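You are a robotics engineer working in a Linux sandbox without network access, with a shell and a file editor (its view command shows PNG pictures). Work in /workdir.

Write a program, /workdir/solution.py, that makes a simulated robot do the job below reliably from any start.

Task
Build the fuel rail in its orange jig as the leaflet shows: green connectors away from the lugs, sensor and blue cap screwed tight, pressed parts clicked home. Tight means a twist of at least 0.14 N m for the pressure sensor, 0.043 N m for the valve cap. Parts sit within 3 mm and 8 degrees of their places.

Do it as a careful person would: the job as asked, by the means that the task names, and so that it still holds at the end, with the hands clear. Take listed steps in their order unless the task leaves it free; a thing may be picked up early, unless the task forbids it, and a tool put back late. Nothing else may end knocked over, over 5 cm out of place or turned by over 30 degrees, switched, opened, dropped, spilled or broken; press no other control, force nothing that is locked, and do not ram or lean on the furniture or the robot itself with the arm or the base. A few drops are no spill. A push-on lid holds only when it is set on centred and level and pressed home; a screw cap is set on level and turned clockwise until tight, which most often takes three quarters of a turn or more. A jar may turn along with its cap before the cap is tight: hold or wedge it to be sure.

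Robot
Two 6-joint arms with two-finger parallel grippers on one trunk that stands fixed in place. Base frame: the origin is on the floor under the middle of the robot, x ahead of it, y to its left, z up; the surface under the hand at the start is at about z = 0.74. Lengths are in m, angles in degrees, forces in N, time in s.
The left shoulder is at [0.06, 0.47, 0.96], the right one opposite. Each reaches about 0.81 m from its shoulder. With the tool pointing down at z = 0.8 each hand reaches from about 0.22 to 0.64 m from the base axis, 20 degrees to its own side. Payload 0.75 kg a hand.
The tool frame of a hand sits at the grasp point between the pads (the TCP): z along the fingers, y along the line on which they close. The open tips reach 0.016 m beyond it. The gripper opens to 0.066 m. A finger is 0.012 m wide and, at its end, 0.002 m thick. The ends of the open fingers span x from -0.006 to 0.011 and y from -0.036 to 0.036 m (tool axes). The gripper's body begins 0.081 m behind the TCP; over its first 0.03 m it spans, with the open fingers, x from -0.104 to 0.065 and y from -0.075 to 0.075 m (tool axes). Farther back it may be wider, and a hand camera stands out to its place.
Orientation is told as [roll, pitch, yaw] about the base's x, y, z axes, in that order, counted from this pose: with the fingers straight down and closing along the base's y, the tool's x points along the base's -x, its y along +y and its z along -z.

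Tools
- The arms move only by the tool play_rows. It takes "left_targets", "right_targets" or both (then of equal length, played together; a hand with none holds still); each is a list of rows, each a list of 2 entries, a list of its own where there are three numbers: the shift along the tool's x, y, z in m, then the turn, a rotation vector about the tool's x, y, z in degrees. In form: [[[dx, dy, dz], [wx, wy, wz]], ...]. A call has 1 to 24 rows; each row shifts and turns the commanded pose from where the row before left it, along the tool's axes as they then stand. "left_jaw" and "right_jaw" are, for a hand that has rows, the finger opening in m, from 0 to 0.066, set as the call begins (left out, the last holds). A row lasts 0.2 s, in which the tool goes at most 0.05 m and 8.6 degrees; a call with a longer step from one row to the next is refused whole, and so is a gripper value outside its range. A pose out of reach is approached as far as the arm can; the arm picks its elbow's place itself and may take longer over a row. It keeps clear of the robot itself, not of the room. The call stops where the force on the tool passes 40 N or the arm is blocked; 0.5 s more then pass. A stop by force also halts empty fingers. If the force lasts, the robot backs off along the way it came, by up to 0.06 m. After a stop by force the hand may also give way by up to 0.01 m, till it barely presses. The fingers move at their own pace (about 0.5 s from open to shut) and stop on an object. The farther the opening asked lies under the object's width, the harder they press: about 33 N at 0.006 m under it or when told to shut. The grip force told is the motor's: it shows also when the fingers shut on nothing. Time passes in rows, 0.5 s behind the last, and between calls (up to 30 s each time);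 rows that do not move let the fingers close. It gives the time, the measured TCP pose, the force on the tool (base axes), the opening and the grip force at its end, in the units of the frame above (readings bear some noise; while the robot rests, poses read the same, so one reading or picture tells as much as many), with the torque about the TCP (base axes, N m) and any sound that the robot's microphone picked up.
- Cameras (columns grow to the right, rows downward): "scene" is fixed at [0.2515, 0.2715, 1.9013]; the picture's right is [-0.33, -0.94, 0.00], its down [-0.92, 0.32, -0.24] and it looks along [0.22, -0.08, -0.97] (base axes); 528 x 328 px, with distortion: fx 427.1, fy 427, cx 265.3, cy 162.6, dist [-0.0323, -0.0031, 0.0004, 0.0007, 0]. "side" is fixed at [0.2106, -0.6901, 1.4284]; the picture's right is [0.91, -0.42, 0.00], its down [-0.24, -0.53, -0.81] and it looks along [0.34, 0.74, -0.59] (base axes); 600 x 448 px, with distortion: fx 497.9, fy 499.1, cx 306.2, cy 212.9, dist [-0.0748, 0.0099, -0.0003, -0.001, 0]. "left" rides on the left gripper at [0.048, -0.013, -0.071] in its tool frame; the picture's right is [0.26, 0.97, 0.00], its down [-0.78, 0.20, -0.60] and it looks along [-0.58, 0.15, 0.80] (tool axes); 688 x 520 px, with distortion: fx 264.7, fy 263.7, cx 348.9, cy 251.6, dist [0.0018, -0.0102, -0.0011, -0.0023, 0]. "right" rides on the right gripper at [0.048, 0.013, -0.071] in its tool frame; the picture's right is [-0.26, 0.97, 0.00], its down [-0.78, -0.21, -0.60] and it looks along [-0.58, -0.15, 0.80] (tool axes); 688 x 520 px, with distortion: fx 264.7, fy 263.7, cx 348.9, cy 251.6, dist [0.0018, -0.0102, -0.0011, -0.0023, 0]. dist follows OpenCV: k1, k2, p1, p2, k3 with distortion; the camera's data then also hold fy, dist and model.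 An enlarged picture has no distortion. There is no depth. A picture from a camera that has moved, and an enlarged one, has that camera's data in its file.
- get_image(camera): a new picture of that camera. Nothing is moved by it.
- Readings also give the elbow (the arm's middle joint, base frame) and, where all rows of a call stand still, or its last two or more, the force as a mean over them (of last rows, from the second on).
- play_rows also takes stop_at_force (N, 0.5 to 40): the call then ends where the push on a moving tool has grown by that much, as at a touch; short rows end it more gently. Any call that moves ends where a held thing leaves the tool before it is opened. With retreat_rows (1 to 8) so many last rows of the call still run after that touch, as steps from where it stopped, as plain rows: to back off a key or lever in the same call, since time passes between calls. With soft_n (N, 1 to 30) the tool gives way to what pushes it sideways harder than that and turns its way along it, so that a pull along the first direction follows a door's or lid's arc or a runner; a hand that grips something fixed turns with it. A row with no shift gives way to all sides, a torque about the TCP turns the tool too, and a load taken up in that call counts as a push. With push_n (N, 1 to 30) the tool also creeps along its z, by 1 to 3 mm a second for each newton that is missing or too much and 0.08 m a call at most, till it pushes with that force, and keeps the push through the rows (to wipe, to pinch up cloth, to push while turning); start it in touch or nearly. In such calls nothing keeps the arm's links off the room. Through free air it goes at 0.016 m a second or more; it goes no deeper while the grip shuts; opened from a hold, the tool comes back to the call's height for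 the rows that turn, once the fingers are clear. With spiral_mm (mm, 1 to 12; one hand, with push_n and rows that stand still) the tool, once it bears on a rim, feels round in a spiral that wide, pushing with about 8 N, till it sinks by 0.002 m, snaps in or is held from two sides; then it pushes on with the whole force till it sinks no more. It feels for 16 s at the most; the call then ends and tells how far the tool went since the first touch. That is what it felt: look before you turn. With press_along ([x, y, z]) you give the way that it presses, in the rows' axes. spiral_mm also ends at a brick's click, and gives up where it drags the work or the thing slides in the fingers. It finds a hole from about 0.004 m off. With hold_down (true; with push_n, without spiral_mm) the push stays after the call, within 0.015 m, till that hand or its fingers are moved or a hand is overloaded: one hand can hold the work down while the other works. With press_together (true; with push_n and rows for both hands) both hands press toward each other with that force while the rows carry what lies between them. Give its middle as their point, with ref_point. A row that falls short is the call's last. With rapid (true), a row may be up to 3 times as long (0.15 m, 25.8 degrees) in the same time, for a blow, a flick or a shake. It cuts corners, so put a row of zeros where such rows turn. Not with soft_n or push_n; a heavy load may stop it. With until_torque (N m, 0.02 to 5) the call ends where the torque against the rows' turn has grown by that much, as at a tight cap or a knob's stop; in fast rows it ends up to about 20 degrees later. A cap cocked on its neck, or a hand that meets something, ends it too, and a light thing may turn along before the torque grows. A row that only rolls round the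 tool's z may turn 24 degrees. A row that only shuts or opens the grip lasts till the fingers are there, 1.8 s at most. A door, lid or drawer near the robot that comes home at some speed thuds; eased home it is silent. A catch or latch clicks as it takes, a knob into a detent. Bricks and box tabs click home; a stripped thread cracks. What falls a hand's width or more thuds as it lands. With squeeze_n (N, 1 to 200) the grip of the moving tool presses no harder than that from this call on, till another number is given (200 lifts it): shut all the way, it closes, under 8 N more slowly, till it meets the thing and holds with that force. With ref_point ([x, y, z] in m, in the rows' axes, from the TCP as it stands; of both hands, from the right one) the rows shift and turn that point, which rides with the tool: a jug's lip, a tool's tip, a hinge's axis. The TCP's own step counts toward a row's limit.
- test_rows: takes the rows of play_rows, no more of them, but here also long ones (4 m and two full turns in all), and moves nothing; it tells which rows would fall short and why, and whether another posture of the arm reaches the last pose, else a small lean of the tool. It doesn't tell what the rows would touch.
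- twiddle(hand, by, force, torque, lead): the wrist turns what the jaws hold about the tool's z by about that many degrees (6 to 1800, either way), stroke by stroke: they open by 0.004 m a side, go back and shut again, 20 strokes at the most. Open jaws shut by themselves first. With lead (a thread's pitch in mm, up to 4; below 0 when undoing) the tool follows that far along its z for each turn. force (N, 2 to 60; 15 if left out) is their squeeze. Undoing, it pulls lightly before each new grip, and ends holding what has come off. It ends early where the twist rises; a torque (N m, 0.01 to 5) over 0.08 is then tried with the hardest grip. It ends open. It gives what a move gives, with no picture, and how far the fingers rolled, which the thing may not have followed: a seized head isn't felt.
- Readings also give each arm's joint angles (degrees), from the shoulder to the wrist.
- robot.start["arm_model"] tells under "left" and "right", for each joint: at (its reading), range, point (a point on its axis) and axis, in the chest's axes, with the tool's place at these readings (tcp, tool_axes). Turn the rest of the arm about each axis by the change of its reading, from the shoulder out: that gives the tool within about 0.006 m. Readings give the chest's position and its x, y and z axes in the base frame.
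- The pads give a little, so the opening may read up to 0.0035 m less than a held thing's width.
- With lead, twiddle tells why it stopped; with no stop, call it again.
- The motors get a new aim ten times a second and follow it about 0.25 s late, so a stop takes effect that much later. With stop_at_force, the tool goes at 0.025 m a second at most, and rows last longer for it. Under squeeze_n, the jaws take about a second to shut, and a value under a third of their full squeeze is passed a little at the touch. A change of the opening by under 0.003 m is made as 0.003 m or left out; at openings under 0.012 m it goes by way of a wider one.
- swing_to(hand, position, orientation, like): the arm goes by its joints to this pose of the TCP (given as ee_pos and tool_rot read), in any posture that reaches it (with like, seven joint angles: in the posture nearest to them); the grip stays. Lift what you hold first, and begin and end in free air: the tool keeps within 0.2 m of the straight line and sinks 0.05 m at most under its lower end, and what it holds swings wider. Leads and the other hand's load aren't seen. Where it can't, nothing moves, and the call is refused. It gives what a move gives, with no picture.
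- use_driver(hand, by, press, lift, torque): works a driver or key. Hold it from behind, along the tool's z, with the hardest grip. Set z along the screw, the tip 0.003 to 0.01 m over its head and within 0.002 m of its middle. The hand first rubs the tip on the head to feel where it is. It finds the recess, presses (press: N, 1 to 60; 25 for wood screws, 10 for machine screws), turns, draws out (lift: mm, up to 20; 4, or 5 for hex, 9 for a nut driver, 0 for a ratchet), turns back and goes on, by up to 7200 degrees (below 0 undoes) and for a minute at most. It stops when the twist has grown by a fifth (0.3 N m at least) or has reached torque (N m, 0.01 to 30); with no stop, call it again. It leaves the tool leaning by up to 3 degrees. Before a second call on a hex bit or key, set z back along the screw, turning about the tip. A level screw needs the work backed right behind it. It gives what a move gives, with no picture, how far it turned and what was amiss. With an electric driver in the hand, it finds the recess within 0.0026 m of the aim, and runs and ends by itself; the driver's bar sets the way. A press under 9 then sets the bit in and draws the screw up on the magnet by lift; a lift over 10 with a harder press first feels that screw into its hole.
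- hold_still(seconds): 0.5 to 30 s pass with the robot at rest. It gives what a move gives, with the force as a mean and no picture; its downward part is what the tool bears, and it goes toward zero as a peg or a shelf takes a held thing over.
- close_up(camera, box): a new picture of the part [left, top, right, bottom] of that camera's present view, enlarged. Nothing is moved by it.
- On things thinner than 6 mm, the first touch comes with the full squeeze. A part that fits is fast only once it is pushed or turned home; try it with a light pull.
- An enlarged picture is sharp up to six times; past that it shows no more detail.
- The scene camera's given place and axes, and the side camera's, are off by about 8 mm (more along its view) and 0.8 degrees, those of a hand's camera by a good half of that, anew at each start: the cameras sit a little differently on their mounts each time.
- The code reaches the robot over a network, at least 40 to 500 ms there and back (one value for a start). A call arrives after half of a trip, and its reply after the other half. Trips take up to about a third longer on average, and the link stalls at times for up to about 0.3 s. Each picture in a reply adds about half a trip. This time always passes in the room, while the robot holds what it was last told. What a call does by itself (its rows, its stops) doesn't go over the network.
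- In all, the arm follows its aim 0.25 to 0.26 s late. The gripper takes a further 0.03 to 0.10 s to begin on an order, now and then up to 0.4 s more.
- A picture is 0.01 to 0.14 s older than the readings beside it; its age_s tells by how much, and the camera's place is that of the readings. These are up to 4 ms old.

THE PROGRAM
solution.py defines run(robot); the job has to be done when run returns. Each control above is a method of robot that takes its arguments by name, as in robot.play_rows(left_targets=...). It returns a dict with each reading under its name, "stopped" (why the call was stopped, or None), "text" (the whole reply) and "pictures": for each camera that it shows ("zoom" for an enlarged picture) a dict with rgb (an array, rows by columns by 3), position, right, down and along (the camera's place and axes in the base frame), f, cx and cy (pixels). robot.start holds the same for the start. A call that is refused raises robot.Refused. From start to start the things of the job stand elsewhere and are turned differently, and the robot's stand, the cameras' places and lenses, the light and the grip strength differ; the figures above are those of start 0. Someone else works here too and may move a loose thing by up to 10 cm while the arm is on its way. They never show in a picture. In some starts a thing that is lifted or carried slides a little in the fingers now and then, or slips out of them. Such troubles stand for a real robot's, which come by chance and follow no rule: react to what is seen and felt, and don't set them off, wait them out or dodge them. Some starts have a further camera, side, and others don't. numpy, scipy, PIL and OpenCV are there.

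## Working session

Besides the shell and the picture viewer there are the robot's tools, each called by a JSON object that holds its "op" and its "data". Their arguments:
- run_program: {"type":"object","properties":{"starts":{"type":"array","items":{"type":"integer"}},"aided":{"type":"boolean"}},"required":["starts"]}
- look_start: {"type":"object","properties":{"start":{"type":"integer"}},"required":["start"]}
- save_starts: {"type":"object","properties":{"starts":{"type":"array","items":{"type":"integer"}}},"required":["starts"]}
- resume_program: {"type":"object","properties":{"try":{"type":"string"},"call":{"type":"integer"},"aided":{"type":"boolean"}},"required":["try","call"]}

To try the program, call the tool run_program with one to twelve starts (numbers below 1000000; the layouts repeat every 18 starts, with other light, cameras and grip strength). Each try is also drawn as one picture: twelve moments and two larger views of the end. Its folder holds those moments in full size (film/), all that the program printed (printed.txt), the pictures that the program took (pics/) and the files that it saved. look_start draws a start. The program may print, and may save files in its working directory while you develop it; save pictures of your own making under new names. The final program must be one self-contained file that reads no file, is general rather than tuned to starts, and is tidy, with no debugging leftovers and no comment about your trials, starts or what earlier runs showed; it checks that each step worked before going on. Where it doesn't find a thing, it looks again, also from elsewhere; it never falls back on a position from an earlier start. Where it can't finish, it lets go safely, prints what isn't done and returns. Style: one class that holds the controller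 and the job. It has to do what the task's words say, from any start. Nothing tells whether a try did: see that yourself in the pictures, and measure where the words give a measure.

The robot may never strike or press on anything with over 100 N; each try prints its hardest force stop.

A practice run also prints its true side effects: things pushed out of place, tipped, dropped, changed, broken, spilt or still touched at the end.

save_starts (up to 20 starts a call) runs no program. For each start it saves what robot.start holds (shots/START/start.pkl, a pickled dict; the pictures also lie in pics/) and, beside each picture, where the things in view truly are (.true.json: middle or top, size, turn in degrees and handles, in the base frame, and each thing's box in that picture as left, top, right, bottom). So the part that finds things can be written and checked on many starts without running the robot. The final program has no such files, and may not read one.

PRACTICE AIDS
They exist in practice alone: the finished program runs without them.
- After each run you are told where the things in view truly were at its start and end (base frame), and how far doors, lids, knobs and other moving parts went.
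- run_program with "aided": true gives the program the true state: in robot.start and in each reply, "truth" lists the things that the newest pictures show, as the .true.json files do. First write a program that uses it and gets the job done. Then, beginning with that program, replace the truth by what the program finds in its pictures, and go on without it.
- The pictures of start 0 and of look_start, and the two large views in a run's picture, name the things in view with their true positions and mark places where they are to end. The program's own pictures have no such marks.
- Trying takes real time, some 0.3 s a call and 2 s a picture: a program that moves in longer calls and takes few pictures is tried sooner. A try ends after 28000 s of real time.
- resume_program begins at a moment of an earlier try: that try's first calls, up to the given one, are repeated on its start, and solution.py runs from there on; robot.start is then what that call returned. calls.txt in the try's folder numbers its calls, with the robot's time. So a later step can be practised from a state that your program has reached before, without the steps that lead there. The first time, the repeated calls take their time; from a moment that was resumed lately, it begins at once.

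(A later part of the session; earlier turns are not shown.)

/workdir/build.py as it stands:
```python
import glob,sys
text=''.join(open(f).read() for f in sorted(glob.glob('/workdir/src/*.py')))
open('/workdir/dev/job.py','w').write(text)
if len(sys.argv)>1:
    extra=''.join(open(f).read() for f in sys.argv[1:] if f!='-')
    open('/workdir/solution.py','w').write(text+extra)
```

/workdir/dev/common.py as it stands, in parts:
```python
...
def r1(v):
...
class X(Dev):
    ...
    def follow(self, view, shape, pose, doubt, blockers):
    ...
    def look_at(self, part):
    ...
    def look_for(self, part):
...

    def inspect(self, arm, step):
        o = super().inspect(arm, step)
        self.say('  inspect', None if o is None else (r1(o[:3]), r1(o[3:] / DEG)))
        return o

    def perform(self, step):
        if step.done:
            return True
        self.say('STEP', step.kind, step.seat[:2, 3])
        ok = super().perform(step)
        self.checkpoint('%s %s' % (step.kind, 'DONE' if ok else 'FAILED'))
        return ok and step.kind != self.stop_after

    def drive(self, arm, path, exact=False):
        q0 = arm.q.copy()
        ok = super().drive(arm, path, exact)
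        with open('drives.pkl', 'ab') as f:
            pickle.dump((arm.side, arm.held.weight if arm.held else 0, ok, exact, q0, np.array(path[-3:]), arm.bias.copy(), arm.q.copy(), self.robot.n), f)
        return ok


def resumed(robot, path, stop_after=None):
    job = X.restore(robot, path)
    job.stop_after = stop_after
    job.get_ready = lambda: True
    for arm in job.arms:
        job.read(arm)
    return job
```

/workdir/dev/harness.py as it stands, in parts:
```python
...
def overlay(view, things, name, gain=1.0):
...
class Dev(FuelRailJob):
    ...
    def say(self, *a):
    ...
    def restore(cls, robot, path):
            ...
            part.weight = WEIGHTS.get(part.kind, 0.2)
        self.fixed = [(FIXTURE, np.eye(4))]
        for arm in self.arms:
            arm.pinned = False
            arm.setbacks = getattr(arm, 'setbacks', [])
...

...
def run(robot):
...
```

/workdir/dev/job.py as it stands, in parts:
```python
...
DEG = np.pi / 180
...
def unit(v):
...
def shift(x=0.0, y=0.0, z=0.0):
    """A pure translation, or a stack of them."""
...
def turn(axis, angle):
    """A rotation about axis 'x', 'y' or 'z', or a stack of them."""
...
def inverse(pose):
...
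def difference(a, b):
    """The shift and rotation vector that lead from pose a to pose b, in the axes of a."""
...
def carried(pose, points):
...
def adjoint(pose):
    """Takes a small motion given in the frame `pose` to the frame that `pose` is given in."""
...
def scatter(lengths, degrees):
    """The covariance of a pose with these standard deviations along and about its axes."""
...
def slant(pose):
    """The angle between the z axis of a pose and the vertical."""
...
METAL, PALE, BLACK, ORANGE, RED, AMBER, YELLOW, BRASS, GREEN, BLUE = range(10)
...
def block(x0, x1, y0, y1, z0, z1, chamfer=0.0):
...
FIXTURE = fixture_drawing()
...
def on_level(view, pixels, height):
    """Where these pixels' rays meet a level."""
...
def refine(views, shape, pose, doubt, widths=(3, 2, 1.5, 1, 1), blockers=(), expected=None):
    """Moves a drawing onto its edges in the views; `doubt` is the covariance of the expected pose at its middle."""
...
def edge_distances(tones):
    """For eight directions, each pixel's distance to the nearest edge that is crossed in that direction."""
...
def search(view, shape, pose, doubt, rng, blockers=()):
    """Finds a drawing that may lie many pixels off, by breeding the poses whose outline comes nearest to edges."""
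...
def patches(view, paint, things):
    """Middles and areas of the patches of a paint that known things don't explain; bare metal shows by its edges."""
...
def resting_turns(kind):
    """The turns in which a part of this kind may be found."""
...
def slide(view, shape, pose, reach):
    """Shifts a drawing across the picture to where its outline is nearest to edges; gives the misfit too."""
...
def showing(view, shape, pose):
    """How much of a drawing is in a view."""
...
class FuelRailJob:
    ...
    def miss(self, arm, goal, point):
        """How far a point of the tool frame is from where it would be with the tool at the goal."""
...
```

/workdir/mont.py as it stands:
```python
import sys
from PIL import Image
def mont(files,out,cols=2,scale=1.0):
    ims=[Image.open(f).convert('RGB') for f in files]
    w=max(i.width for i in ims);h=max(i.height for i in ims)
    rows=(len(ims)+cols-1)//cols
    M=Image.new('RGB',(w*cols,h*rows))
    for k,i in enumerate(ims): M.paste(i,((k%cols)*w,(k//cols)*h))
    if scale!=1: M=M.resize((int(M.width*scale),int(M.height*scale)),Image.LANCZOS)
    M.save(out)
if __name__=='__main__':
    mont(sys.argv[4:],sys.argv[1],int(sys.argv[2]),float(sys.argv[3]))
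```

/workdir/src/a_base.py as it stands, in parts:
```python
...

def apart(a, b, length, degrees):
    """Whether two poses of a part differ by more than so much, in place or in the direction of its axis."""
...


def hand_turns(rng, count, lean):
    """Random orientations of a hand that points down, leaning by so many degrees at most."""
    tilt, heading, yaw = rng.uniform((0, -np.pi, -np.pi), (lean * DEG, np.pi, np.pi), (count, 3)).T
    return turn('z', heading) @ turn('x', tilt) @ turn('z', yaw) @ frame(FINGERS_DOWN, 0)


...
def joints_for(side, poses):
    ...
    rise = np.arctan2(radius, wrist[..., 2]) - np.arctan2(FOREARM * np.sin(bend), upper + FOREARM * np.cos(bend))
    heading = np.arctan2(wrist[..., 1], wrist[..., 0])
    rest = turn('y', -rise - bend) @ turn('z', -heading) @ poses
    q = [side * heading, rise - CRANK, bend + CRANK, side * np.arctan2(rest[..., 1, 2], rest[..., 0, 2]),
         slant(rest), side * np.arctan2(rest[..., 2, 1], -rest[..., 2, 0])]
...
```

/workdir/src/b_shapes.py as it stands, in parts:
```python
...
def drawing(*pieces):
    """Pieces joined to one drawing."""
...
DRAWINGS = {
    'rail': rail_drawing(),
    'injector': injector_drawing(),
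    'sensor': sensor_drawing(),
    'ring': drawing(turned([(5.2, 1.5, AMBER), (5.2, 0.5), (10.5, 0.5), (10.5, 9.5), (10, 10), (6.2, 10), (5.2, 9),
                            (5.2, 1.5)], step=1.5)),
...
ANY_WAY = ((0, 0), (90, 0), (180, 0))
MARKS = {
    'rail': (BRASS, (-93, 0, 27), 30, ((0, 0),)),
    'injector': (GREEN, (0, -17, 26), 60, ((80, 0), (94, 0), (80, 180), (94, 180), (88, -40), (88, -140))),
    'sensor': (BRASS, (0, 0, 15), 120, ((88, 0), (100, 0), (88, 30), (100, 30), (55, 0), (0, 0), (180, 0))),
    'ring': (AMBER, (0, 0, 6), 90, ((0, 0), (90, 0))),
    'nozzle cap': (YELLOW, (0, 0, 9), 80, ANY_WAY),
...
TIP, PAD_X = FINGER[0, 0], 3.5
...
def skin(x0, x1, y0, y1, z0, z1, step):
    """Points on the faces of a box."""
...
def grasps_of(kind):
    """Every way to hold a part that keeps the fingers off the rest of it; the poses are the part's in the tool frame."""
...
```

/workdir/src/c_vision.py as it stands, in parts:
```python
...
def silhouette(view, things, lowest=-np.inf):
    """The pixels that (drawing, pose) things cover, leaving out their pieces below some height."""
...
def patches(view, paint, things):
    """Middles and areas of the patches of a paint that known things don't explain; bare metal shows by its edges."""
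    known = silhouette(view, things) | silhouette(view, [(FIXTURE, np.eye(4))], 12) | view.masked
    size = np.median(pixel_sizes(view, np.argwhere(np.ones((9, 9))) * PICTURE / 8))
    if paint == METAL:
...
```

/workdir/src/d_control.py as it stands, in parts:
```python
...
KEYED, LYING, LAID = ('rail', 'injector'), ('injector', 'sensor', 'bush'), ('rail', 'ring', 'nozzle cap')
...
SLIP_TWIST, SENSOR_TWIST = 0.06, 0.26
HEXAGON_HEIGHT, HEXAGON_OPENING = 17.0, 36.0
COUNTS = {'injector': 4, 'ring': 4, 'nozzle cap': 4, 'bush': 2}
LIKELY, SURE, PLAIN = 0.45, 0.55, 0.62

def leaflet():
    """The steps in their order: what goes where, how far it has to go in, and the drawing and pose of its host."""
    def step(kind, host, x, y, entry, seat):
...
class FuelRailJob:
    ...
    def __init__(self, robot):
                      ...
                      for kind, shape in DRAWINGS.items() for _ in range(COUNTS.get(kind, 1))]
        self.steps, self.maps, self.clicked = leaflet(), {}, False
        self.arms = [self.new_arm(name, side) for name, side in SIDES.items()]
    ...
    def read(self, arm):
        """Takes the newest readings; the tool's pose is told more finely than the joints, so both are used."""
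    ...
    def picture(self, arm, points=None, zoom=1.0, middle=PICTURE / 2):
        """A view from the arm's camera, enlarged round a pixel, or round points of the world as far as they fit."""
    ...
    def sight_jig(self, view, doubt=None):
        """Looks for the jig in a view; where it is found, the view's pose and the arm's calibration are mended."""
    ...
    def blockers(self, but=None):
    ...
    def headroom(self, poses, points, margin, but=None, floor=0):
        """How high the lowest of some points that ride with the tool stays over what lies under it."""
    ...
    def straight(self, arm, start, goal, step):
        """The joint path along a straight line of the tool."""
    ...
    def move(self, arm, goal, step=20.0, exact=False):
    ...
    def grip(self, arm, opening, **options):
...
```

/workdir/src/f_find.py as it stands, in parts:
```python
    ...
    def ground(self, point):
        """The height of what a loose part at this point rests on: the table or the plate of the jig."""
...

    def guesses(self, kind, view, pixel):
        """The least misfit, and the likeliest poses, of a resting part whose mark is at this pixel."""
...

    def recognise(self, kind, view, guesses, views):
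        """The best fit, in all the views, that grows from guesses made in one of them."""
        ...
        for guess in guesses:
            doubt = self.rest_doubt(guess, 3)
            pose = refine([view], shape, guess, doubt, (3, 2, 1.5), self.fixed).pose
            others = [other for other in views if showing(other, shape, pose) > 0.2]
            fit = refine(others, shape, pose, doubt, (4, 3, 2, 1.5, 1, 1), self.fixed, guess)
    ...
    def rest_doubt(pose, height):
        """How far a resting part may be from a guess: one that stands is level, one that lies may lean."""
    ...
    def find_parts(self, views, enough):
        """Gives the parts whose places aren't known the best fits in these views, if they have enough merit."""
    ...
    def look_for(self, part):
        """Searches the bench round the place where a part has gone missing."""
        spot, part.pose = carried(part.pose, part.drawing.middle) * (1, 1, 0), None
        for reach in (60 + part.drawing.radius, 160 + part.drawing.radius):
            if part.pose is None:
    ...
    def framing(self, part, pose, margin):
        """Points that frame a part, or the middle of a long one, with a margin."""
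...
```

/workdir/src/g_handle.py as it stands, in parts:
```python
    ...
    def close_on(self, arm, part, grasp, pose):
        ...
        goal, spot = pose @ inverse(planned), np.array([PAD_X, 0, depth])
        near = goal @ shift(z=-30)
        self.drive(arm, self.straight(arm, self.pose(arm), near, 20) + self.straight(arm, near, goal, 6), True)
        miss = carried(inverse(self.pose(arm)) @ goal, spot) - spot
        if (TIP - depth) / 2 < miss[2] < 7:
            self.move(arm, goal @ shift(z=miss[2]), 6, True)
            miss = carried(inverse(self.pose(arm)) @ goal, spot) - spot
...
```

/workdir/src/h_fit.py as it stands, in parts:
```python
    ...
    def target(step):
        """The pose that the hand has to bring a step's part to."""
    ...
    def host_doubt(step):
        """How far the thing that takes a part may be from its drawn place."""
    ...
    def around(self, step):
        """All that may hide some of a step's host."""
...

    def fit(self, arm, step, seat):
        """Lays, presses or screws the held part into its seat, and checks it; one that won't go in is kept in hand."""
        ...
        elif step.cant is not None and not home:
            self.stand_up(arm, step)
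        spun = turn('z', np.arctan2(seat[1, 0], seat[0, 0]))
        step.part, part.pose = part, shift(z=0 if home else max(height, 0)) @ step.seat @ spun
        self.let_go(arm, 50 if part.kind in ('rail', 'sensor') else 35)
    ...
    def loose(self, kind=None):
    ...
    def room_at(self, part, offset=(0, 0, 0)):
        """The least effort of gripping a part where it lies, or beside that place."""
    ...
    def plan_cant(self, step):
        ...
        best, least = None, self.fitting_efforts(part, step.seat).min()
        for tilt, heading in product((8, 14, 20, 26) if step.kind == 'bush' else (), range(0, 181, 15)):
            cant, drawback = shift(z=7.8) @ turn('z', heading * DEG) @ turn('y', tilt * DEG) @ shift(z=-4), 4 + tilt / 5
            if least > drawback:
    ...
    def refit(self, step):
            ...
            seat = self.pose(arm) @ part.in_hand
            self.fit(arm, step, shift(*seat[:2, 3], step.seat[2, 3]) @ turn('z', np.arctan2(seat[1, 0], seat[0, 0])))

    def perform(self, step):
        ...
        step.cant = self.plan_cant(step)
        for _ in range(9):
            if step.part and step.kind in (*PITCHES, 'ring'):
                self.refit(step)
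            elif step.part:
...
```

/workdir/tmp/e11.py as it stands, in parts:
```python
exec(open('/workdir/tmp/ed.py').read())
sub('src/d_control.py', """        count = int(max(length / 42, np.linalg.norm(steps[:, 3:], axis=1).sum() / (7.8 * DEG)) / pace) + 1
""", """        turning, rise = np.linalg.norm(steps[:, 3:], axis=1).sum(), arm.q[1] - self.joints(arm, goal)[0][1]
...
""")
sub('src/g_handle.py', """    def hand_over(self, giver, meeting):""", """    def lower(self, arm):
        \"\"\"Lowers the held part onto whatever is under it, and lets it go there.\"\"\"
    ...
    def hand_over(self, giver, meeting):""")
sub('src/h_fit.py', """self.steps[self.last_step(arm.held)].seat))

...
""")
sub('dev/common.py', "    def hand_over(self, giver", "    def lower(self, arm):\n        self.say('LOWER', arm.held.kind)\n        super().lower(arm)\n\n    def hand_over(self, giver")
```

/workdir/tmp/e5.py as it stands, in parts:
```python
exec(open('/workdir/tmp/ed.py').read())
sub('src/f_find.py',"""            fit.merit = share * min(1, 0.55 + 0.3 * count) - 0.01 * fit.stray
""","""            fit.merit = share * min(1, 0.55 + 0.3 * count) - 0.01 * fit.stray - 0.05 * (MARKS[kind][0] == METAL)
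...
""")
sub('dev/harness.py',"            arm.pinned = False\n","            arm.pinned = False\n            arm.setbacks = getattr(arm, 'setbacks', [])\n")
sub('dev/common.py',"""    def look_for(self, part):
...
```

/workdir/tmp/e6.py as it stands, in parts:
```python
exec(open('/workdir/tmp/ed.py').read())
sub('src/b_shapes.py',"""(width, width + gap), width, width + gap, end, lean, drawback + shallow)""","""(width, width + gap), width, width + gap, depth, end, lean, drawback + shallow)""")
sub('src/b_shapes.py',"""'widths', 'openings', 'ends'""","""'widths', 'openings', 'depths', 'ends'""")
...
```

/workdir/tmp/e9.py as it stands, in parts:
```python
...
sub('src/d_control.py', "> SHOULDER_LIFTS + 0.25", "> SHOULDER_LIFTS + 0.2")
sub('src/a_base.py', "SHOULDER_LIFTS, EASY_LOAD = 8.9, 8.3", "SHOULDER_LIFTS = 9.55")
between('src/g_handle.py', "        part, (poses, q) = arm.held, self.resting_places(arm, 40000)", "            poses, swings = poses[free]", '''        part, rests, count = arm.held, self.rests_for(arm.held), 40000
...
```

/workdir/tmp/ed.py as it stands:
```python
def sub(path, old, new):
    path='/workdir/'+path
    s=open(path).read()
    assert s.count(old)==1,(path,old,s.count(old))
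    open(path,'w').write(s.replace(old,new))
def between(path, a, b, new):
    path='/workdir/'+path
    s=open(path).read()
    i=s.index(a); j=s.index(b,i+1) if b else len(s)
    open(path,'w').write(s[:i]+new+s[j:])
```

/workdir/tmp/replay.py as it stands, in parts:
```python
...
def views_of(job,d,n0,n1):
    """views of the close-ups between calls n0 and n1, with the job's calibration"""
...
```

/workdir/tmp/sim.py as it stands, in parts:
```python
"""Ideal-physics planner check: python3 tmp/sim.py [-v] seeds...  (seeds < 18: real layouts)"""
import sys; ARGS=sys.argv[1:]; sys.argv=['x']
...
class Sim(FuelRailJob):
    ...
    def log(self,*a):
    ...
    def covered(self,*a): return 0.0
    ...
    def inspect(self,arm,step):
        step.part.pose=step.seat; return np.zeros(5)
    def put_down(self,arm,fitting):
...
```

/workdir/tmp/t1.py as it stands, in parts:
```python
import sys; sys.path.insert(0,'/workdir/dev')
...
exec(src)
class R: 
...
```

```bash
cd /workdir && cp -r src src_bak5 && cat > tmp/e12.py <<'EOF'
exec(open('/workdir/tmp/ed.py').read())
between('src/h_fit.py', "    def inspect(self, arm, step):", "    def fit(self, arm, step, seat):", '''    def inspect(self, arm, step):
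        """Looks at the part that was left in a seat; gives its fit, measured against its host."""
        part, (shape, host) = step.part, step.host
        view = self.picture(arm, self.framing(part, part.pose, 14), 1.5 if part.kind == 'rail' else 3)
        base = self.follow(view, shape, host, self.host_doubt(step), self.around(step))
        error = base.pose @ inverse(host) if base.merit > LIKELY else np.eye(4)
        lean, spin = 1.0 if step.cant is None else 8.0, 1.0 if part.kind in KEYED else 15.0
        to_middle = adjoint(shift(z=5 - part.drawing.middle[2]))
        doubt = to_middle @ scatter((0.6, 0.6, 1.5), (lean, lean, spin)) @ to_middle.T
        poses = error @ np.array([part.pose, step.seat, self.target(step)])
        fit = self.follow(view, part.drawing, poses, doubt, self.fixed + self.blockers(part))
        fit.pose = inverse(error) @ fit.pose
        return fit

    def check(self, arm, step, home):
        """Decides from a look at it whether a step is done, or its part is to be pressed again, or has gone astray."""
        part = step.part
        fits = [self.inspect(arm, step)] if self.covered(part, self.pose(arm) @ arm.camera) < 0.3 else []
        while len(fits) < 3 and not any(fit.merit > SURE for fit in fits):
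            fits.append(self.inspect(self.look_at(part), step))
        fit = max(fits, key=lambda option: option.merit)
        part.pose = fit.pose if fit.merit > LIKELY else part.pose
        offset, lean = difference(step.seat, part.pose), slant(part.pose)
        awry = max(lean, abs(offset[5]) * (part.kind in KEYED))
        if fit.merit <= LIKELY and not home:
            step.part = None
            self.look_for(part)
        elif np.linalg.norm(offset[:3]) < 2.2 and awry < (1.5 if part.kind == 'rail' else 6) * DEG:
            step.done = home or part.kind in LAID
        elif part.kind == 'rail' or np.linalg.norm(offset[:2]) > 4 or lean > 35 * DEG:
            step.part = None
        if step.done and part.kind in KEYED:
            part.pose = step.seat

    def reclaim(self, step):
        """Looks whether a part that has gone missing sits in this step's seat."""
        missing = [part for part in self.loose(step.kind) if part.pose is None]
        if missing and not step.part and not any(arm.held for arm in self.arms):
            part = step.part = missing[0]
            part.pose = step.seat
            fit = self.inspect(self.look_at(part), step)
            step.part, part.pose = (part, fit.pose) if fit.merit > PLAIN and part.kind != 'rail' else (None, None)

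    def stand_up(self, arm, hole):
        """Lets go of a bush that stands aslant in its hole, and lifts its head upright with the lower fingertip."""
        self.grip(arm, grasps_of('bush').openings[arm.held.grasp])
        pose = self.pose(arm)
        inward = pose[:3, 1] * np.sign(pose[2, 1])
        gap = hole + (0, 0, BUSH_HEAD[1]) - carried(pose, (PAD_X, 0, TIP)) + arm.opening / 2 * inward
        way = unit(inward * (1, 1, 0))
        self.move(arm, shift(*(gap @ way - BUSH_HEAD[0]) * way + (0, 0, gap[2])) @ pose, 2)

''')
sub('src/h_fit.py', "self.stand_up(arm, step)", "self.stand_up(arm, (seat + step.seat - self.target(step))[:3, 3])")
sub('src/h_fit.py', """        for _ in range(9):
            if step.part and""", """        for _ in range(9):
            self.reclaim(step)
            if step.part and""")
sub('src/d_control.py', "HEXAGON_HEIGHT, HEXAGON_OPENING = 17.0, 36.0\n", "HEXAGON_HEIGHT, HEXAGON_OPENING = 17.0, 36.0\nBUSH_HEAD = (9.3, 19.0)\n")
between('dev/common.py', "    def inspect(self, arm, step):", "    def perform(self", '''    def inspect(self, arm, step):
        fit = super().inspect(arm, step)
        o = difference(step.seat, fit.pose)
        self.say('  inspect %.2f' % fit.merit, r1(o[:3]), 'lean %.1f spin %.1f' % (slant(fit.pose) / DEG, o[5] / DEG))
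        return fit

''')
sub('tmp/sim.py', "        step.part.pose=step.seat; return np.zeros(5)", "        return Record(pose=step.seat,merit=0.8)")

between('src/f_find.py', "    def guesses(self, kind, view, pixel):", "    def recognise(self", '''    def fallen_rails(self, view, pixel):
        """The poses, with the mark at this pixel, in which a fallen rail may lie on what is under it."""
        shape, mark = DRAWINGS['rail'], MARKS['rail'][1]
        yaws, rolls, pitches = np.meshgrid(np.arange(0, 360, 2.5), FALLEN_ROLLS, np.arange(-12, 13, 2), indexing='ij')
        poses, heights = turn('z', yaws * DEG) @ turn('y', pitches * DEG) @ turn('x', rolls * DEG), np.full(yaws.shape, 30.0)
        for _ in range(3):
            poses[..., :3, 3] = on_level(view, pixel, heights[..., None]) - poses[..., :3, :3] @ mark
            heights -= [self.headroom(row, shape.skin[::6], 0) - 0.3 for row in poses]
        poses[..., :3, 3] = on_level(view, pixel, heights[..., None]) - poses[..., :3, :3] @ mark
        lowest = (poses @ shift(z=12))[..., 2, 3].argmin(-1)
        return np.take_along_axis(poses, lowest[..., None, None, None], 2).reshape(-1, 4, 4)

    def guesses(self, kind, view, pixel):
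        """The least misfit, and the likeliest poses, of a resting part whose mark is at this pixel."""
        shape, mark = DRAWINGS[kind], MARKS[kind][1]
        poses = list(self.fallen_rails(view, pixel)) if kind == 'rail' and self.blockers() else []
        for pose in resting_turns(kind):
            lowest, anchor = carried(pose, shape.corners)[:, 2].min(), carried(pose, mark)
            spot = on_level(view, pixel, anchor[2] - lowest)
            spot = on_level(view, pixel, anchor[2] - lowest + self.ground(spot))
            poses.append(shift(*(spot - anchor)) @ pose)
        slid = [slide(view, shape, pose, 15 if kind == 'damper' else 7) for pose in poses]
        misfits, poses = zip(*sorted(slid, key=lambda guess: guess[0]))
        standing = [pose for pose in poses[4:] if abs(pose[2, 2]) > 0.99 and kind != 'rail']
        return misfits[0] + 0.4 * (1 - showing(view, shape, poses[0])), list(poses[:4]) + standing

''')
sub('src/f_find.py', """            doubt = self.rest_doubt(guess, 3)
            pose = refine([view], shape, guess, doubt, (3, 2, 1.5), self.fixed).pose
""", """            doubt, pose = self.rest_doubt(guess, 3), guess
            if kind == 'rail' and self.blockers():
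                doubt = scatter(4, (10, 1.5, 1.5))
                pose = search(view, shape, guess, doubt, self.rng)
            pose = refine([view], shape, pose, doubt, (3, 2, 1.5), self.fixed).pose
""")
sub('src/b_shapes.py', "MARKS = {", "FALLEN_ROLLS = (0, 30, 60, 90, 120, 180, 230, 330)\nMARKS = {")
EOF
python3 tmp/e12.py && python3 build.py && cat > tmp/r1.py <<'EOF'
exec(open('/workdir/tmp/replay.py').read())
import sys
for d,st,n0,n1 in (('052_start34',108,133,151),('047_start19',110,0,0),('047_start26',108,0,0)):
    d='/workdir/runs/'+d
    if not n0:
        L=[l for l in open(d+'/log.txt')]
        k=[i for i,l in enumerate(L) if 'LOST rail' in l][0]
        n0=int(L[k].split()[0][1:]); n1=int([l for l in L[k:] if ' views ' in l][0].split()[0][1:])
    job=offline(d+'/state%04d.pkl'%st)
    job.parts[0].pose=None
    views=views_of(job,d,n0,n1)
    for v in views: job.sight_jig(v)
    rec=job.recognise
    def spy(kind,view,guesses,views):
        f=rec(kind,view,guesses,views); print('   ',kind,view.n,'%.2f'%f.merit,r1(f.pose[:3,3]),r1(Rotation.from_matrix(f.pose[:3,:3]).as_euler('ZYX',degrees=True)),'guess',r1(guesses[0][:3,3]),r1(Rotation.from_matrix(guesses[0][:3,:3]).as_euler('ZYX',degrees=True))); return f
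    job.recognise=spy
    t=time.process_time(); job.find_parts(views,SURE)
    p=job.parts[0].pose
    print(d,n0,n1,len(views),'%.0fs'%(time.process_time()-t),None if p is None else (r1(carried(inverse(job.base)@p,job.parts[0].drawing.middle)),'room',job.room_at(job.parts[0])))
    if p is not None:
        v=max(views,key=lambda v:showing(v,job.parts[0].drawing,p)); overlay(v,[(job.parts[0].drawing,p)],'/workdir/tmp/fall_%s.png'%d[-2:])
EOF
python3 tmp/r1.py
```

```text
    rail 147 0.22 [-349.9 -141.8  219.2] [ -93.7  -12.8 -173.6] guess [-352.1 -149.1  219.3] [-95. -12. 180.]
    rail 146 0.65 [-243.3  -48.5   28. ] [25.2 -8.   9.3] guess [-243.3  -58.6   47.6] [ 20.  -6. 180.]
/workdir/runs/052_start34 133 151 10 21s (array([432. ,  87.8, 798.5]), 'room', np.float64(0.26789086651682537))
    rail 127 0.23 [102.6 103.7 179.1] [ 97.8 -12.4 179.3] guess [ 99.  101.  178.2] [ 97.5 -12.  180. ]
    rail 133 0.26 [ 94.2  78.5 158.6] [103.8 -11.3 169.6] guess [ 92.9  82.6 162.3] [100. -12. 180.]
    rail 126 0.21 [104.  100.  161.2] [ 103.1  -10.7 -178. ] guess [100.4  97.8 178.2] [ 97.5 -12.  180. ]
/workdir/runs/047_start19 124 136 8 13s None
    rail 158 0.31 [-438.1  116.4   41.8] [  52.3   -5.5 -178.6] guess [-437.6  117.7   45.9] [ 52.5  -4.  180. ]
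    rail 164 0.59 [-410.2  128.    12.2] [63.4 -0.2 91.3] guess [-409.2  127.2   12.3] [62.5  0.  90. ]
/workdir/runs/047_start26 156 171 10 27s (array([520.2, 455.6, 765.1]), 'room', np.float64(4.284821140874052))
```

```bash
cd /workdir && grep -n "fuel rail" runs/047_start19/*.txt | cut -c1-200 | head; sed -n '/LOST rail/,$p' runs/047_start19/log.txt | head -12; cat > tmp/r2.py <<'EOF'
exec(open('/workdir/tmp/replay.py').read())
d='/workdir/runs/047_start19'
job=offline(d+'/state0110.pkl'); job.parts[0].pose=None
views=views_of(job,d,124,136)
for k,v in enumerate(views): overlay(v,[],'/workdir/tmp/v%d.png'%k)
EOF
python3 tmp/r2.py; python3 mont.py tmp/m.png 4 0.5 tmp/v[0-7].png tmp/fall_34.png tmp/fall_26.png runs/047_start19/film/11*.png
```

```text
#124 t=273 cpu=64 LOST rail
#124 t=273 cpu=64 survey [125.86 -74.84   0.  ] 253.53627566944652
#136 t=287 cpu=64 views 8
#136 t=287 cpu=69 surveyed; missing ['rail'] rss 468 141
#136 t=287 cpu=69 survey [125.86 -74.84   0.  ] 353.5362756694465
#160 t=332 cpu=70 views 14
#160 t=332 cpu=76 surveyed; missing ['rail'] rss 468 141
#160 t=332 cpu=76 survey None 2000.0
#211 t=417 cpu=79 views 32
#211 t=417 cpu=87 surveyed; missing ['rail'] rss 492 141
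#211 t=417 cpu=87 checkpoint survey
#211 t=417 cpu=87 survey None 2000.0
```

View /workdir/tmp/m.png

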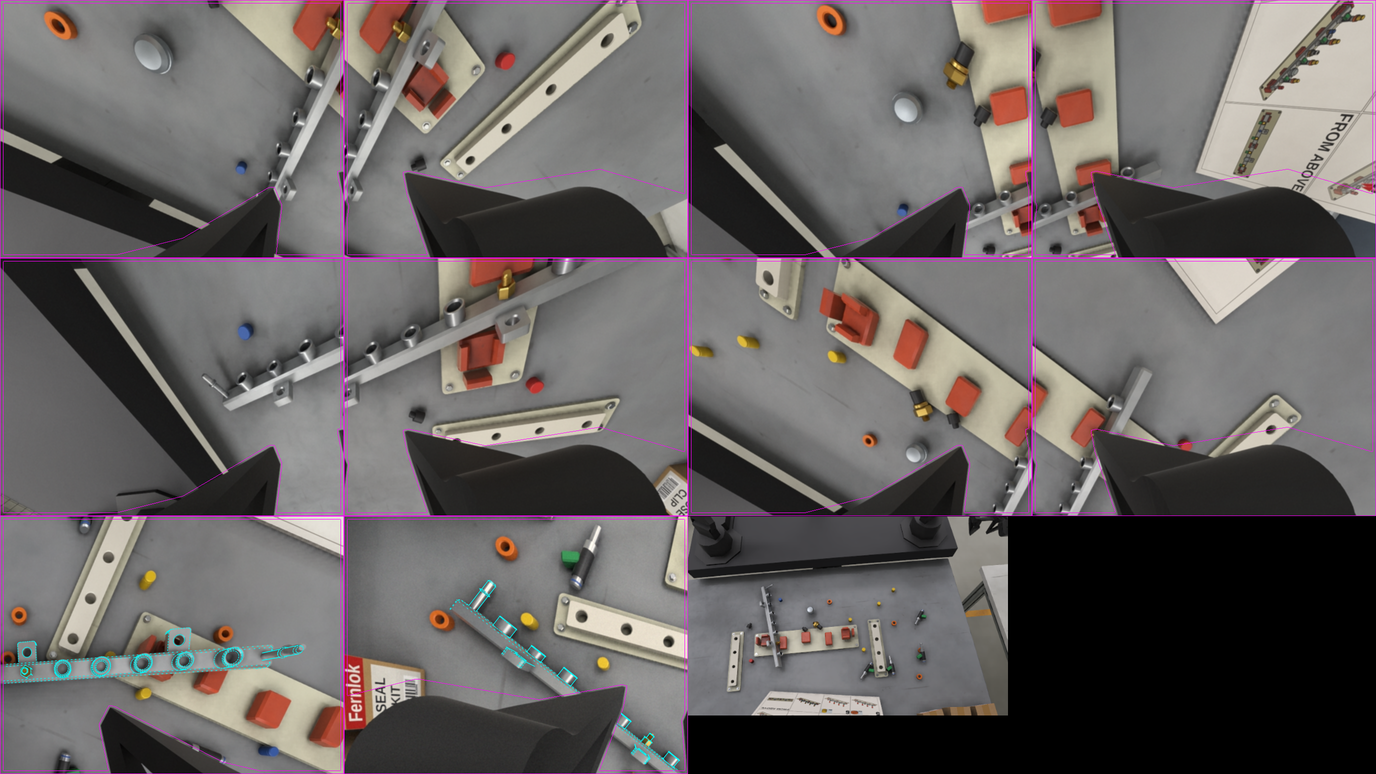

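```bash
cd /workdir && cat > tmp/e13.py <<'EOF'
exec(open('/workdir/tmp/ed.py').read())
sub('src/c_vision.py', "    known = silhouette(view, things) | silhouette(view, [(FIXTURE, np.eye(4))], 12) | view.masked\n", "    known = silhouette(view, things) | view.masked\n    if paint not in (BRASS, GREEN, BLUE):\n        known |= silhouette(view, [(FIXTURE, np.eye(4))], 12)\n")
sub('src/f_find.py', """        lowest = (poses @ shift(z=12))[..., 2, 3].argmin(-1)
        return np.take_along_axis(poses, lowest[..., None, None, None], 2).reshape(-1, 4, 4)
""", """        lowest = (poses @ shift(z=12))[..., 2, 3].argmin(-1)
        poses = np.take_along_axis(poses, lowest[..., None, None, None], 2).reshape(-1, 4, 4)
        return poses[poses[:, 2, 3] < 75]
""")
EOF
python3 tmp/e13.py && python3 build.py && python3 tmp/r1.py; cat tmp/bench.py
```

```text
    rail 146 0.65 [-243.3  -48.5   28. ] [25.2 -8.   9.4] guess [-243.3  -58.6   47.6] [ 20.  -6. 180.]
/workdir/runs/052_start34 133 151 10 14s (array([431.9,  87.8, 798.5]), 'room', np.float64(0.19330923690316637))
    rail 127 0.23 [113.8 118.8  49.8] [  96.8   -2.9 -174.5] guess [107.7 114.8  50.9] [ 95.  -4. 180.]
    rail 126 0.11 [ 26.3 -11.4  17.3] [-172.     1.4   25.2] guess [ 22.  -12.3  26.3] [-172.5   -2.    30. ]
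    rail 133 0.17 [47.  91.7 32.5] [118.2 -10.1  25.4] guess [64.4 95.2 51.4] [115. -12.   0.]
/workdir/runs/047_start19 124 136 8 13s None
    rail 167 0.60 [-410.2  128.1   12.1] [63.4 -0.3 91.2] guess [-408.7  128.2   12.3] [62.5  0.  90. ]
/workdir/runs/047_start26 156 171 10 20s (array([520.3, 455.6, 765. ]), 'room', np.float64(4.361227701492779))
__name__='x'
exec(open('/workdir/tmp/replay.py').read())
import glob,re
def survey_state(S,k=-1):
    d=glob.glob('/workdir/runs/03[678]_start%d'%S)[0]
    L=open(d+'/log.txt').read().split('\n')
    first=[int(l.split()[0][1:]) for l in L if 'STEP' in l]
    n=[int(l.split()[0][1:]) for l in L if 'checkpoint survey' in l]
    n0=[int(l.split()[0][1:]) for l in L if 'survey None' in l]
    n=[k for k in n if not first or k<=first[0]]
    return d,n0[:len(n)],n
def load(S,k=0):
    d,n0,n=survey_state(S)
    job=offline(d+'/state%04d.pkl'%n[k]); ref=offline(d+'/state%04d.pkl'%n[-1])
    views=views_of(job,d,n0[k],n[k])
    for p in job.parts: p.pose=None
    for a in job.arms: a.sightings=a.sightings[:8]
    for v in views: job.sight_jig(v)
    return job,ref,views
if sys.argv[1:] and sys.argv[1].isdigit():
  for S in map(int,sys.argv[1:]):
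    job,ref,views=load(S)
    t=time.process_time(); merits={}
    rec=job.recognise
    def recognise(kind,*a):
        f=rec(kind,*a); merits.setdefault(kind,[]).append(round(float(f.merit),2)); return f
    job.recognise=recognise
    job.find_parts(views,LIKELY)
    odd=[(p.kind,r1(p.pose[:3,3])) for p in job.parts if p.pose is not None and not any(q.kind==p.kind and q.pose is not None and np.linalg.norm((p.pose-q.pose)[:3,3])<4 for q in ref.parts)]
    print(S,'%.0fs'%(time.process_time()-t),'missing',[p.kind for p in job.parts if p.pose is None],'odd',odd,{k:v for k,v in merits.items() if min(v)<0.6},flush=True)
```

```bash
cd /workdir && cat > tmp/r2.py <<'EOF'
exec(open('/workdir/tmp/replay.py').read())
d='/workdir/runs/047_start19'
job=offline(d+'/state0110.pkl'); job.parts[0].pose=None
views=views_of(job,d,124,136)
shape=DRAWINGS['rail']
E=lambda p:r1(Rotation.from_matrix(p[:3,:3]).as_euler('ZYX',degrees=True))
for v in views: job.sight_jig(v); v.distances=edge_distances(v.tones)
for v in views:
    for pixel,area in patches(v,BRASS,job.blockers()):
        if area<30: continue
        print(v.n,r1(pixel),round(area),r1(on_level(v,pixel,12.0)))
        if area>420: continue
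        P=job.fallen_rails(v,pixel)
        S=sorted([slide(v,shape,p,7) for p in P],key=lambda g:g[0])
        for m,p in S[:5]: print('     %.2f'%m,r1(p[:3,3]),E(p),'%.2f'%showing(v,shape,p))
        for k,(m,p) in [(k,g) for k,g in enumerate(S) if abs(E(g[1])[2]-90)<5 and -130<E(g[1])[0]<-60][:2]: print('   T %d %.2f'%(k,m),r1(p[:3,3]),E(p),'%.2f'%showing(v,shape,p))
EOF
python3 tmp/r2.py
```

```text
126 [668.7  55.2] 153 [112.8  17.6  12. ]
     0.26 [ 22.  -12.3  26.3] [-172.5   -2.    30. ] 0.16
     0.28 [15.5 22.  23.8] [167.5   0.   30. ] 0.15
     0.29 [14.3 17.8 23.8] [170.   0.  30.] 0.16
     0.30 [22.7 -5.7 23.7] [-175.    0.   30.] 0.12
     0.30 [ 21.  -24.6  23. ] [-167.5    0.    30. ] 0.21
   T 233 0.52 [152.4 -68.9  22.7] [-77.5   4.   90. ] 0.60
   T 288 0.56 [155.4 -70.2  22.7] [-80.   4.  90.] 0.60
127 [117.1  62.5] 220 [114.6  18.8  12. ]
     0.26 [107.7 114.8  50.9] [ 95.  -4. 180.] 0.27
     0.27 [112.4 115.7  50.9] [ 92.5  -4.  180. ] 0.27
     0.29 [117.7 113.9  50.9] [ 90.  -4. 180.] 0.27
     0.35 [ 69.2 104.2  67.4] [112.5 -12.    0. ] 0.25
     0.37 [ 87.4 111.4  29.3] [92.5  6.  90. ] 0.24
   T 61 0.51 [150.6 -70.5  22.7] [-82.5   4.   90. ] 0.36
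   T 77 0.52 [153.7 -69.4  22.7] [-80.   4.  90.] 0.39
133 [324.7  56.7] 238 [115.   23.8  12. ]
     0.31 [64.4 95.2 51.4] [115. -12.   0.] 0.23
     0.32 [67.3 95.3 59.4] [112.5 -12.    0. ] 0.23
     0.34 [46.4 85.3 38.5] [120.  -8.  30.] 0.23
     0.35 [60.7 93.9 44.3] [117.5 -10.    0. ] 0.23
     0.36 [53.2 90.4 49.6] [115. -12.  30.] 0.23
   T 118 0.51 [154.2 -69.   22.7] [-80.   4.  90.] 0.49
   T 197 0.55 [156.6 -64.3  22.7] [-75.   4.  90.] 0.51
```

```bash
cd /workdir && cat > tmp/e14.py <<'EOF'
exec(open('/workdir/tmp/ed.py').read())
between('src/f_find.py', "    def fallen_rails(self, view, pixel):", "    def guesses(self", '''    def fallen_rails(self, view, pixel):
        """The poses, with the mark at this pixel, in which the rail may have come down on what is under it."""
        shape, mark = DRAWINGS['rail'], MARKS['rail'][1]
        yaws, rolls, pitches = np.mgrid[-35:36:2.5, 0:360:20, -12:13:2] * DEG
        poses = turn('z', self.rail_heading + yaws) @ turn('y', pitches) @ turn('x', rolls)
        heights = np.full(yaws.shape, 30.0)
        for _ in range(4):
            poses[..., :3, 3] = on_level(view, pixel, heights[..., None]) - poses[..., :3, :3] @ mark
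            heights -= [self.headroom(row, shape.skin[::6], 0) for row in poses]
        lowest = (poses @ shift(z=12))[..., 2, 3].argmin(-1)
        poses = np.take_along_axis(poses, lowest[..., None, None, None], 2).reshape(-1, 4, 4)
        return list(poses[poses[:, 2, 3] < 75])

''')
sub('src/f_find.py', "list(self.fallen_rails(view, pixel)) if kind == 'rail' and self.blockers() else []", "self.fallen_rails(view, pixel) if kind == 'rail' and self.rail_heading is not None else []")
sub('src/f_find.py', "            if kind == 'rail' and self.blockers():", "            if kind == 'rail' and self.rail_heading is not None:")
sub('src/f_find.py', """        spot, part.pose = carried(part.pose, part.drawing.middle) * (1, 1, 0), None
""", """        if part.kind == 'rail':
            self.rail_heading = heading(part.pose)
        spot, part.pose = carried(part.pose, part.drawing.middle) * (1, 1, 0), None
""")
sub('src/d_control.py', "self.steps, self.maps, self.clicked = leaflet(), {}, False", "self.steps, self.maps, self.clicked, self.rail_heading = leaflet(), {}, False, None")
sub('src/a_base.py', "def apart(a, b", '''def heading(pose):
    """The angle at which the x axis of a pose points, seen from above."""
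    return np.arctan2(pose[1, 0], pose[0, 0])


def apart(a, b''')
sub('src/a_base.py', "    tilt, heading, yaw = rng", "    tilt, towards, yaw = rng")
sub('src/a_base.py', "turn('z', heading) @ turn('x', tilt)", "turn('z', towards) @ turn('x', tilt)")
sub('src/a_base.py', "    heading = np.arctan2(wrist[..., 1], wrist[..., 0])\n    rest = turn('y', -rise - bend) @ turn('z', -heading) @ poses\n    q = [side * heading,", "    waist = np.arctan2(wrist[..., 1], wrist[..., 0])\n    rest = turn('y', -rise - bend) @ turn('z', -waist) @ poses\n    q = [side * waist,")
sub('src/h_fit.py', "        spun = turn('z', np.arctan2(seat[1, 0], seat[0, 0]))\n        step.part, part.pose = part, shift(z=0 if home else max(height, 0)) @ step.seat @ spun", "        step.part, part.pose = part, shift(z=0 if home else max(height, 0)) @ step.seat @ turn('z', heading(seat))")
sub('src/h_fit.py', "turn('z', np.arctan2(seat[1, 0], seat[0, 0])))", "turn('z', heading(seat)))")
sub('src/h_fit.py', "for tilt, heading in product(", "for tilt, towards in product(")
sub('src/h_fit.py', "turn('z', heading * DEG) @ turn('y', tilt * DEG)", "turn('z', towards * DEG) @ turn('y', tilt * DEG)")
sub('src/b_shapes.py', "FALLEN_ROLLS = (0, 30, 60, 90, 120, 180, 230, 330)\n", "")
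sub('dev/harness.py', "        self.fixed = [(FIXTURE, np.eye(4))]\n", "        self.fixed = [(FIXTURE, np.eye(4))]\n        self.rail_heading = getattr(self, 'rail_heading', None)\n")
sub('tmp/r1.py', "    job.parts[0].pose=None\n", "    job.parts[0].pose=None; job.rail_heading={'34':28,'19':-62,'26':50}[d[-2:]]*DEG\n")
EOF
python3 tmp/e14.py && python3 build.py && python3 tmp/r1.py; sed -i "s/job.parts\[0\].pose=None/job.parts[0].pose=None; job.rail_heading=-62*DEG/" tmp/r2.py; python3 tmp/r2.py
```

```text
    rail 147 0.67 [-243.2  -48.6   28.4] [25.2 -8.1  8.8] guess [-249.7  -46.8   52.7] [ 25.5  -8.  160. ]
/workdir/runs/052_start34 133 151 10 9s (array([432.1,  87.8, 798.8]), 'room', np.float64(0.25792998491184904))
    rail 133 0.59 [123.  -65.8  48.7] [ -78.9   -0.3 -164.2] guess [121.8 -66.1  49.2] [ -79.5   -2.  -160. ]
/workdir/runs/047_start19 124 136 8 8s (array([ 421.4, -224.3,  757.2]), 'room', np.float64(inf))
    rail 167 0.59 [-410.2  128.2   12.2] [63.4 -0.3 91.5] guess [-410.5  131.4   14.5] [ 62.5   0.  100. ]
/workdir/runs/047_start26 156 171 10 14s (array([520.3, 455.5, 764.9]), 'room', np.float64(4.815708017873873))
126 [668.7  55.2] 153 [112.8  17.6  12. ]
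     0.44 [123.7 -72.   49.2] [ -79.5   -2.  -160. ] 0.50
     0.44 [153.  -69.8   8.3] [-77.   2.  60.] 0.52
     0.46 [184.8 -25.9  22.9] [-27.   2.   0.] 0.16
     0.46 [154.3 -70.1   8.3] [-79.5   2.   60. ] 0.53
     0.47 [159.8 -67.   26.9] [-79.5   4.  100. ] 0.57
127 [117.1  62.5] 220 [114.6  18.8  12. ]
     0.36 [124.4 -79.9  49.2] [ -79.5   -2.  -160. ] 0.37
     0.41 [152.3 -70.6   8.3] [-79.5   2.   60. ] 0.43
     0.45 [153.9 -69.3   8.3] [-77.   2.  60.] 0.46
     0.47 [126.4 -79.9  49.2] [ -77.   -2. -160.] 0.39
     0.48 [159.4 -66.1  26.9] [-77.   4. 100.] 0.48
133 [324.7  56.7] 238 [115.   23.8  12. ]
     0.08 [121.8 -66.1  49.2] [ -79.5   -2.  -160. ] 0.45
     0.39 [142.  -68.7  48.3] [-79.5  -2.  160. ] 0.47
     0.40 [147.5 -69.9  51.1] [-77.   2. 140.] 0.46
     0.41 [119.1 -69.9  46.7] [ -79.5    0.  -140. ] 0.49
     0.42 [146.3 -70.8  51.1] [-79.5   2.  140. ] 0.45
```

```bash
cd /workdir && cat > dev/exp45.py <<'EOF'


def trial(robot):
    job = resumed(robot, '/workdir/runs/052_start34/state0108.pkl', 'rail')
    for arm in job.arms:
        job.anchor(arm)
        arm.jaw = arm.opening
    inj = min((p for p in job.parts if p.kind == 'injector'), key=lambda p: np.linalg.norm(p.pose[:2, 3] - (13.5, 78.3)))
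    inj.pose = shift(-232, -171, 8) @ turn('y', 90 * DEG)
    job.parts[0].pose = shift(-254, -22, 60) @ turn('z', 28 * DEG)
    job.look_for(job.parts[0])
    job.run()
EOF
python3 build.py dev/harness.py dev/common.py dev/exp45.py
```

```text
(no output)
```

{"op": "resume_program", "data": {"try": "052_start34", "call": 133}}

```text
start 34: the program ran to its end; ended at 399 s after 48 calls; force stops 0; side effects: none; picture: runs/053_start34/film.png
truly, at the start (base frame, m): fuel rail middle [0.608, -0.188, 0.769], turned -88.0 degrees; cushion ring middle [0.669, 0.199, 0.745], turned -151.0 degrees; nozzle cap middle [0.551, 0.028, 0.749], turned -4.0 degrees; cushion ring middle [0.375, 0.163, 0.745], turned 105.0 degrees; nozzle cap middle [0.288, 0.213, 0.749], turned 156.0 degrees; cushion ring middle [0.53, -0.104, 0.745], turned 89.0 degrees; nozzle cap middle [0.433, 0.033, 0.749], turned 139.0 degrees; cushion ring middle [0.437, 0.173, 0.745], turned -125.0 degrees; nozzle cap middle [0.408, -0.033, 0.749], turned 18.0 degrees; fuel injector middle [0.688, 0.107, 0.748], turned -15.0 degrees; fuel injector middle [0.613, 0.154, 0.748], turned 103.0 degrees; fuel injector middle [0.496, -0.23, 0.756], turned -80.0 degrees; fuel injector middle [0.356, -0.143, 0.748], turned -178.0 degrees; pressure sensor middle [0.572, -0.556, 0.752], turned -16.0 degrees; pulse damper middle [0.631, -0.576, 0.756], turned 58.0 degrees; mounting bush middle [0.554, -0.443, 0.749], turned -11.0 degrees
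truly, at the end (base frame, m): fuel rail middle [0.469, -0.199, 0.795], turned -90.0 degrees; cushion ring middle [0.669, 0.199, 0.745], turned -151.0 degrees; nozzle cap middle [0.551, 0.028, 0.749], turned -4.0 degrees; cushion ring middle [0.375, 0.163, 0.745], turned 105.0 degrees; nozzle cap middle [0.288, 0.213, 0.749], turned 156.0 degrees; cushion ring middle [0.53, -0.104, 0.745], turned 89.0 degrees; nozzle cap middle [0.433, 0.033, 0.749], turned 139.0 degrees; cushion ring middle [0.437, 0.173, 0.745], turned -125.0 degrees; nozzle cap middle [0.408, -0.033, 0.749], turned 18.0 degrees; fuel injector middle [0.688, 0.107, 0.748], turned -15.0 degrees; fuel injector middle [0.613, 0.154, 0.748], turned 103.0 degrees; fuel injector middle [0.249, 0.016, 0.748], turned -79.0 degrees; fuel injector middle [0.356, -0.143, 0.748], turned -178.0 degrees; pressure sensor middle [0.572, -0.556, 0.752], turned -16.0 degrees; pulse damper middle [0.631, -0.576, 0.756], turned 58.0 degrees; mounting bush middle [0.554, -0.443, 0.749], turned -11.0 degrees
Not done: inlet cap, damper, valve cap, sensor, bush, bush, injector, injector, injector, injector, ring, ring, ring, ring, nozzle cap, nozzle cap, nozzle cap, nozzle cap.
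```

```bash
cd /workdir && cut -c1-220 runs/053_start34/log.txt | head -60
```

```text
#110 t=288 cpu=1 LOST rail
#110 t=288 cpu=1 survey [-260.34  -10.08    0.  ] 253.53627566944652
#128 t=320 cpu=2 views 10
#128 t=320 cpu=11 surveyed; missing [] rss 242 107
#128 t=320 cpu=11 STEP rail [0. 0.]
#128 t=320 cpu=23 take rail [-243.2  -49.1   29.9] tilt 11
#130 t=345 cpu=23   follow rail f0130_1.jpg merit 0.78 [-0.   0.2 -0.6] [ 0.2 -0.   0. ]
#135 t=354 cpu=23   close_on right w 22.0 end 0 lean 20 open 21.6 [ 1.1 -2.9] q [ 58.  49.  64.  -5.  45. -10.]
#137 t=358 cpu=24   tuck from [ 57.7  49.3  57.8  -4.4  50.7 -11.5] to [ 55.  49.  66. -14.  91. 130.] load 9.00 roll 14 rows 35
#139 t=367 cpu=24   tuck from [ 54.8  49.3  65.9 -13.6  90.5 129.7] to [ 53.  28.  82. -14.  80. 124.] load 7.83 roll 1 rows 10
#140 t=371 cpu=24   relieved [ 52.8  28.1  82.3 -14.3  80.  124.4] load 7.85
#143 t=378 cpu=25   follow rail f0143_2.jpg merit 0.66 [ 0.1 -0.1 -7.2] [-0.2 -0.2  0.4]
#152 t=391 cpu=25   push right at [-0.1  1.  14. ] 3:9.8 3:5.9 3:5.1 5:1.6 5:0.2 5:0.0 7:-0.1 9:-0.0 no click [-0.6  1.1  0.2] open 21.6 q [ 32.  27. 106.  13.  27. -21.]
#155 t=394 cpu=25   follow jig f0155_3.jpg merit 0.81 [-0.  -0.   0.1] [ 0.  -0.   0.2]
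#155 t=394 cpu=25   follow rail f0155_4.jpg merit 0.67 [-0.5  0.6  0.2] [ 0.1  0.1 -0.1]
#155 t=394 cpu=25   inspect 0.67 [-0.6  0.7  0.2] lean 0.1 spin -0.1
#155 t=394 cpu=25 checkpoint rail DONE
```

```bash
cd /workdir && cat > tmp/slides.py <<'EOF'
import re,glob,numpy as np
for d in sorted(glob.glob('runs/0[345]*_start*')):
    try: L=open(d+'/log.txt').read().split('\n')
    except: continue
    held=None; out=[]
    for l in L:
        if 'close_on' in l and 'FAILED' not in l: held=True; w=l
        elif ' take ' in l: kind=l.split(' take ')[1].split(' [')[0]; held=None
        elif held and 'follow '+kind in l:
            m=re.search(r'merit (\S+) \[(.*?)\] \[(.*?)\]',l); v=np.array(m[2].split(),float); r=np.array(m[3].split(),float)
            if np.linalg.norm(v)>3.5 and float(m[1])>0.5: out.append('%s%s %s %s'%(l.split()[0],kind,v.tolist(),np.linalg.norm(r).round()))
            held=None
    if out: print(d[5:],out)
EOF
python3 tmp/slides.py | cut -c1-420
```

```text
036_start2 ['#433bush [-2.8, 2.2, 3.9] 6.0', '#794ring [0.4, 0.4, 9.8] 1.0', '#808ring [0.3, 0.6, 7.4] 1.0', '#821ring [-0.2, 0.3, 9.9] 1.0', '#836ring [0.1, 0.1, 9.9] 3.0', '#849ring [0.4, -0.4, 10.0] 2.0']
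036_start3 ['#373sensor [2.2, -2.8, -0.7] 8.0']
039_start5 ['#149rail [-0.7, -0.9, -6.1] 5.0']
039_start9 ['#271damper [2.3, 2.3, -1.9] 1.0']
043_start0 ['#213damper [-0.7, -0.7, -4.4] 1.0']
043_start2 ['#232damper [-0.5, 2.0, -5.0] 3.0']
043_start5 ['#146rail [-0.8, -0.7, -4.9] 4.0', '#479bush [-2.2, 5.1, -0.4] 10.0']
047_start22 ['#704ring [-0.7, 0.9, -3.4] 3.0']
052_start32 ['#472bush [0.8, 3.0, -1.7] 17.0', '#773ring [2.4, 1.0, -5.4] 1.0']
052_start33 ['#763ring [-0.1, 0.8, -4.1] 3.0']
053_start34 ['#143rail [0.1, -0.1, -7.2] 0.0']
```

```bash
cd /workdir && cat > tmp/e15.py <<'EOF'
exec(open('/workdir/tmp/ed.py').read())
sub('src/g_handle.py', """        near = goal @ shift(z=-30)
        self.drive(arm, self.straight(arm, self.pose(arm), near, 20) + self.straight(arm, near, goal, 6), True)
""", """        near, deep = goal @ shift(z=-30), goal @ shift(z=2.5 * (part.kind == 'rail'))
        self.drive(arm, self.straight(arm, self.pose(arm), near, 20) + self.straight(arm, near, deep, 6), True)
""")
sub('src/g_handle.py', "self.move(arm, goal @ shift(z=miss[2]), 6, True)", "self.move(arm, deep @ shift(z=miss[2]), 6, True)")
EOF
python3 tmp/e15.py; cat > dev/exp46.py <<'EOF'


class Y(X):
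    def snap(self, arm, step_seat, tag):
        view = self.picture(arm, carried(step_seat, block(-22, 22, -22, 22, 0, 35)), 4)
        overlay(view, [], 'b_%s.png' % tag)
        self.say('snap', tag, r1(carried(self.pose(arm), (PAD_X, 0, TIP))))

    def stand_up(self, arm, hole):
        self.snap(arm, shift(*hole), '0')
        self.grip(arm, grasps_of('bush').openings[arm.held.grasp])
        self.snap(arm, shift(*hole), '1')
        super().stand_up(arm, hole)
        self.snap(arm, shift(*hole), '2')


def trial(robot):
    d = os.path.basename(os.getcwd()).split('_')[1]
    n = {'start27': 463, 'start36': 429}[d]
    job = Y.restore(robot, '/workdir/runs/052_%s/state%04d.pkl' % (d, n))
    job.rng = np.random.default_rng(int(time.time()) if SEED else 0) if SEED else job.rng
    for arm in job.arms:
        job.read(arm)
    job.perform(next(s for s in job.steps if not s.done))

SEED = 0
EOF
python3 build.py dev/harness.py dev/common.py dev/exp46.py
```

```text
(no output)
```

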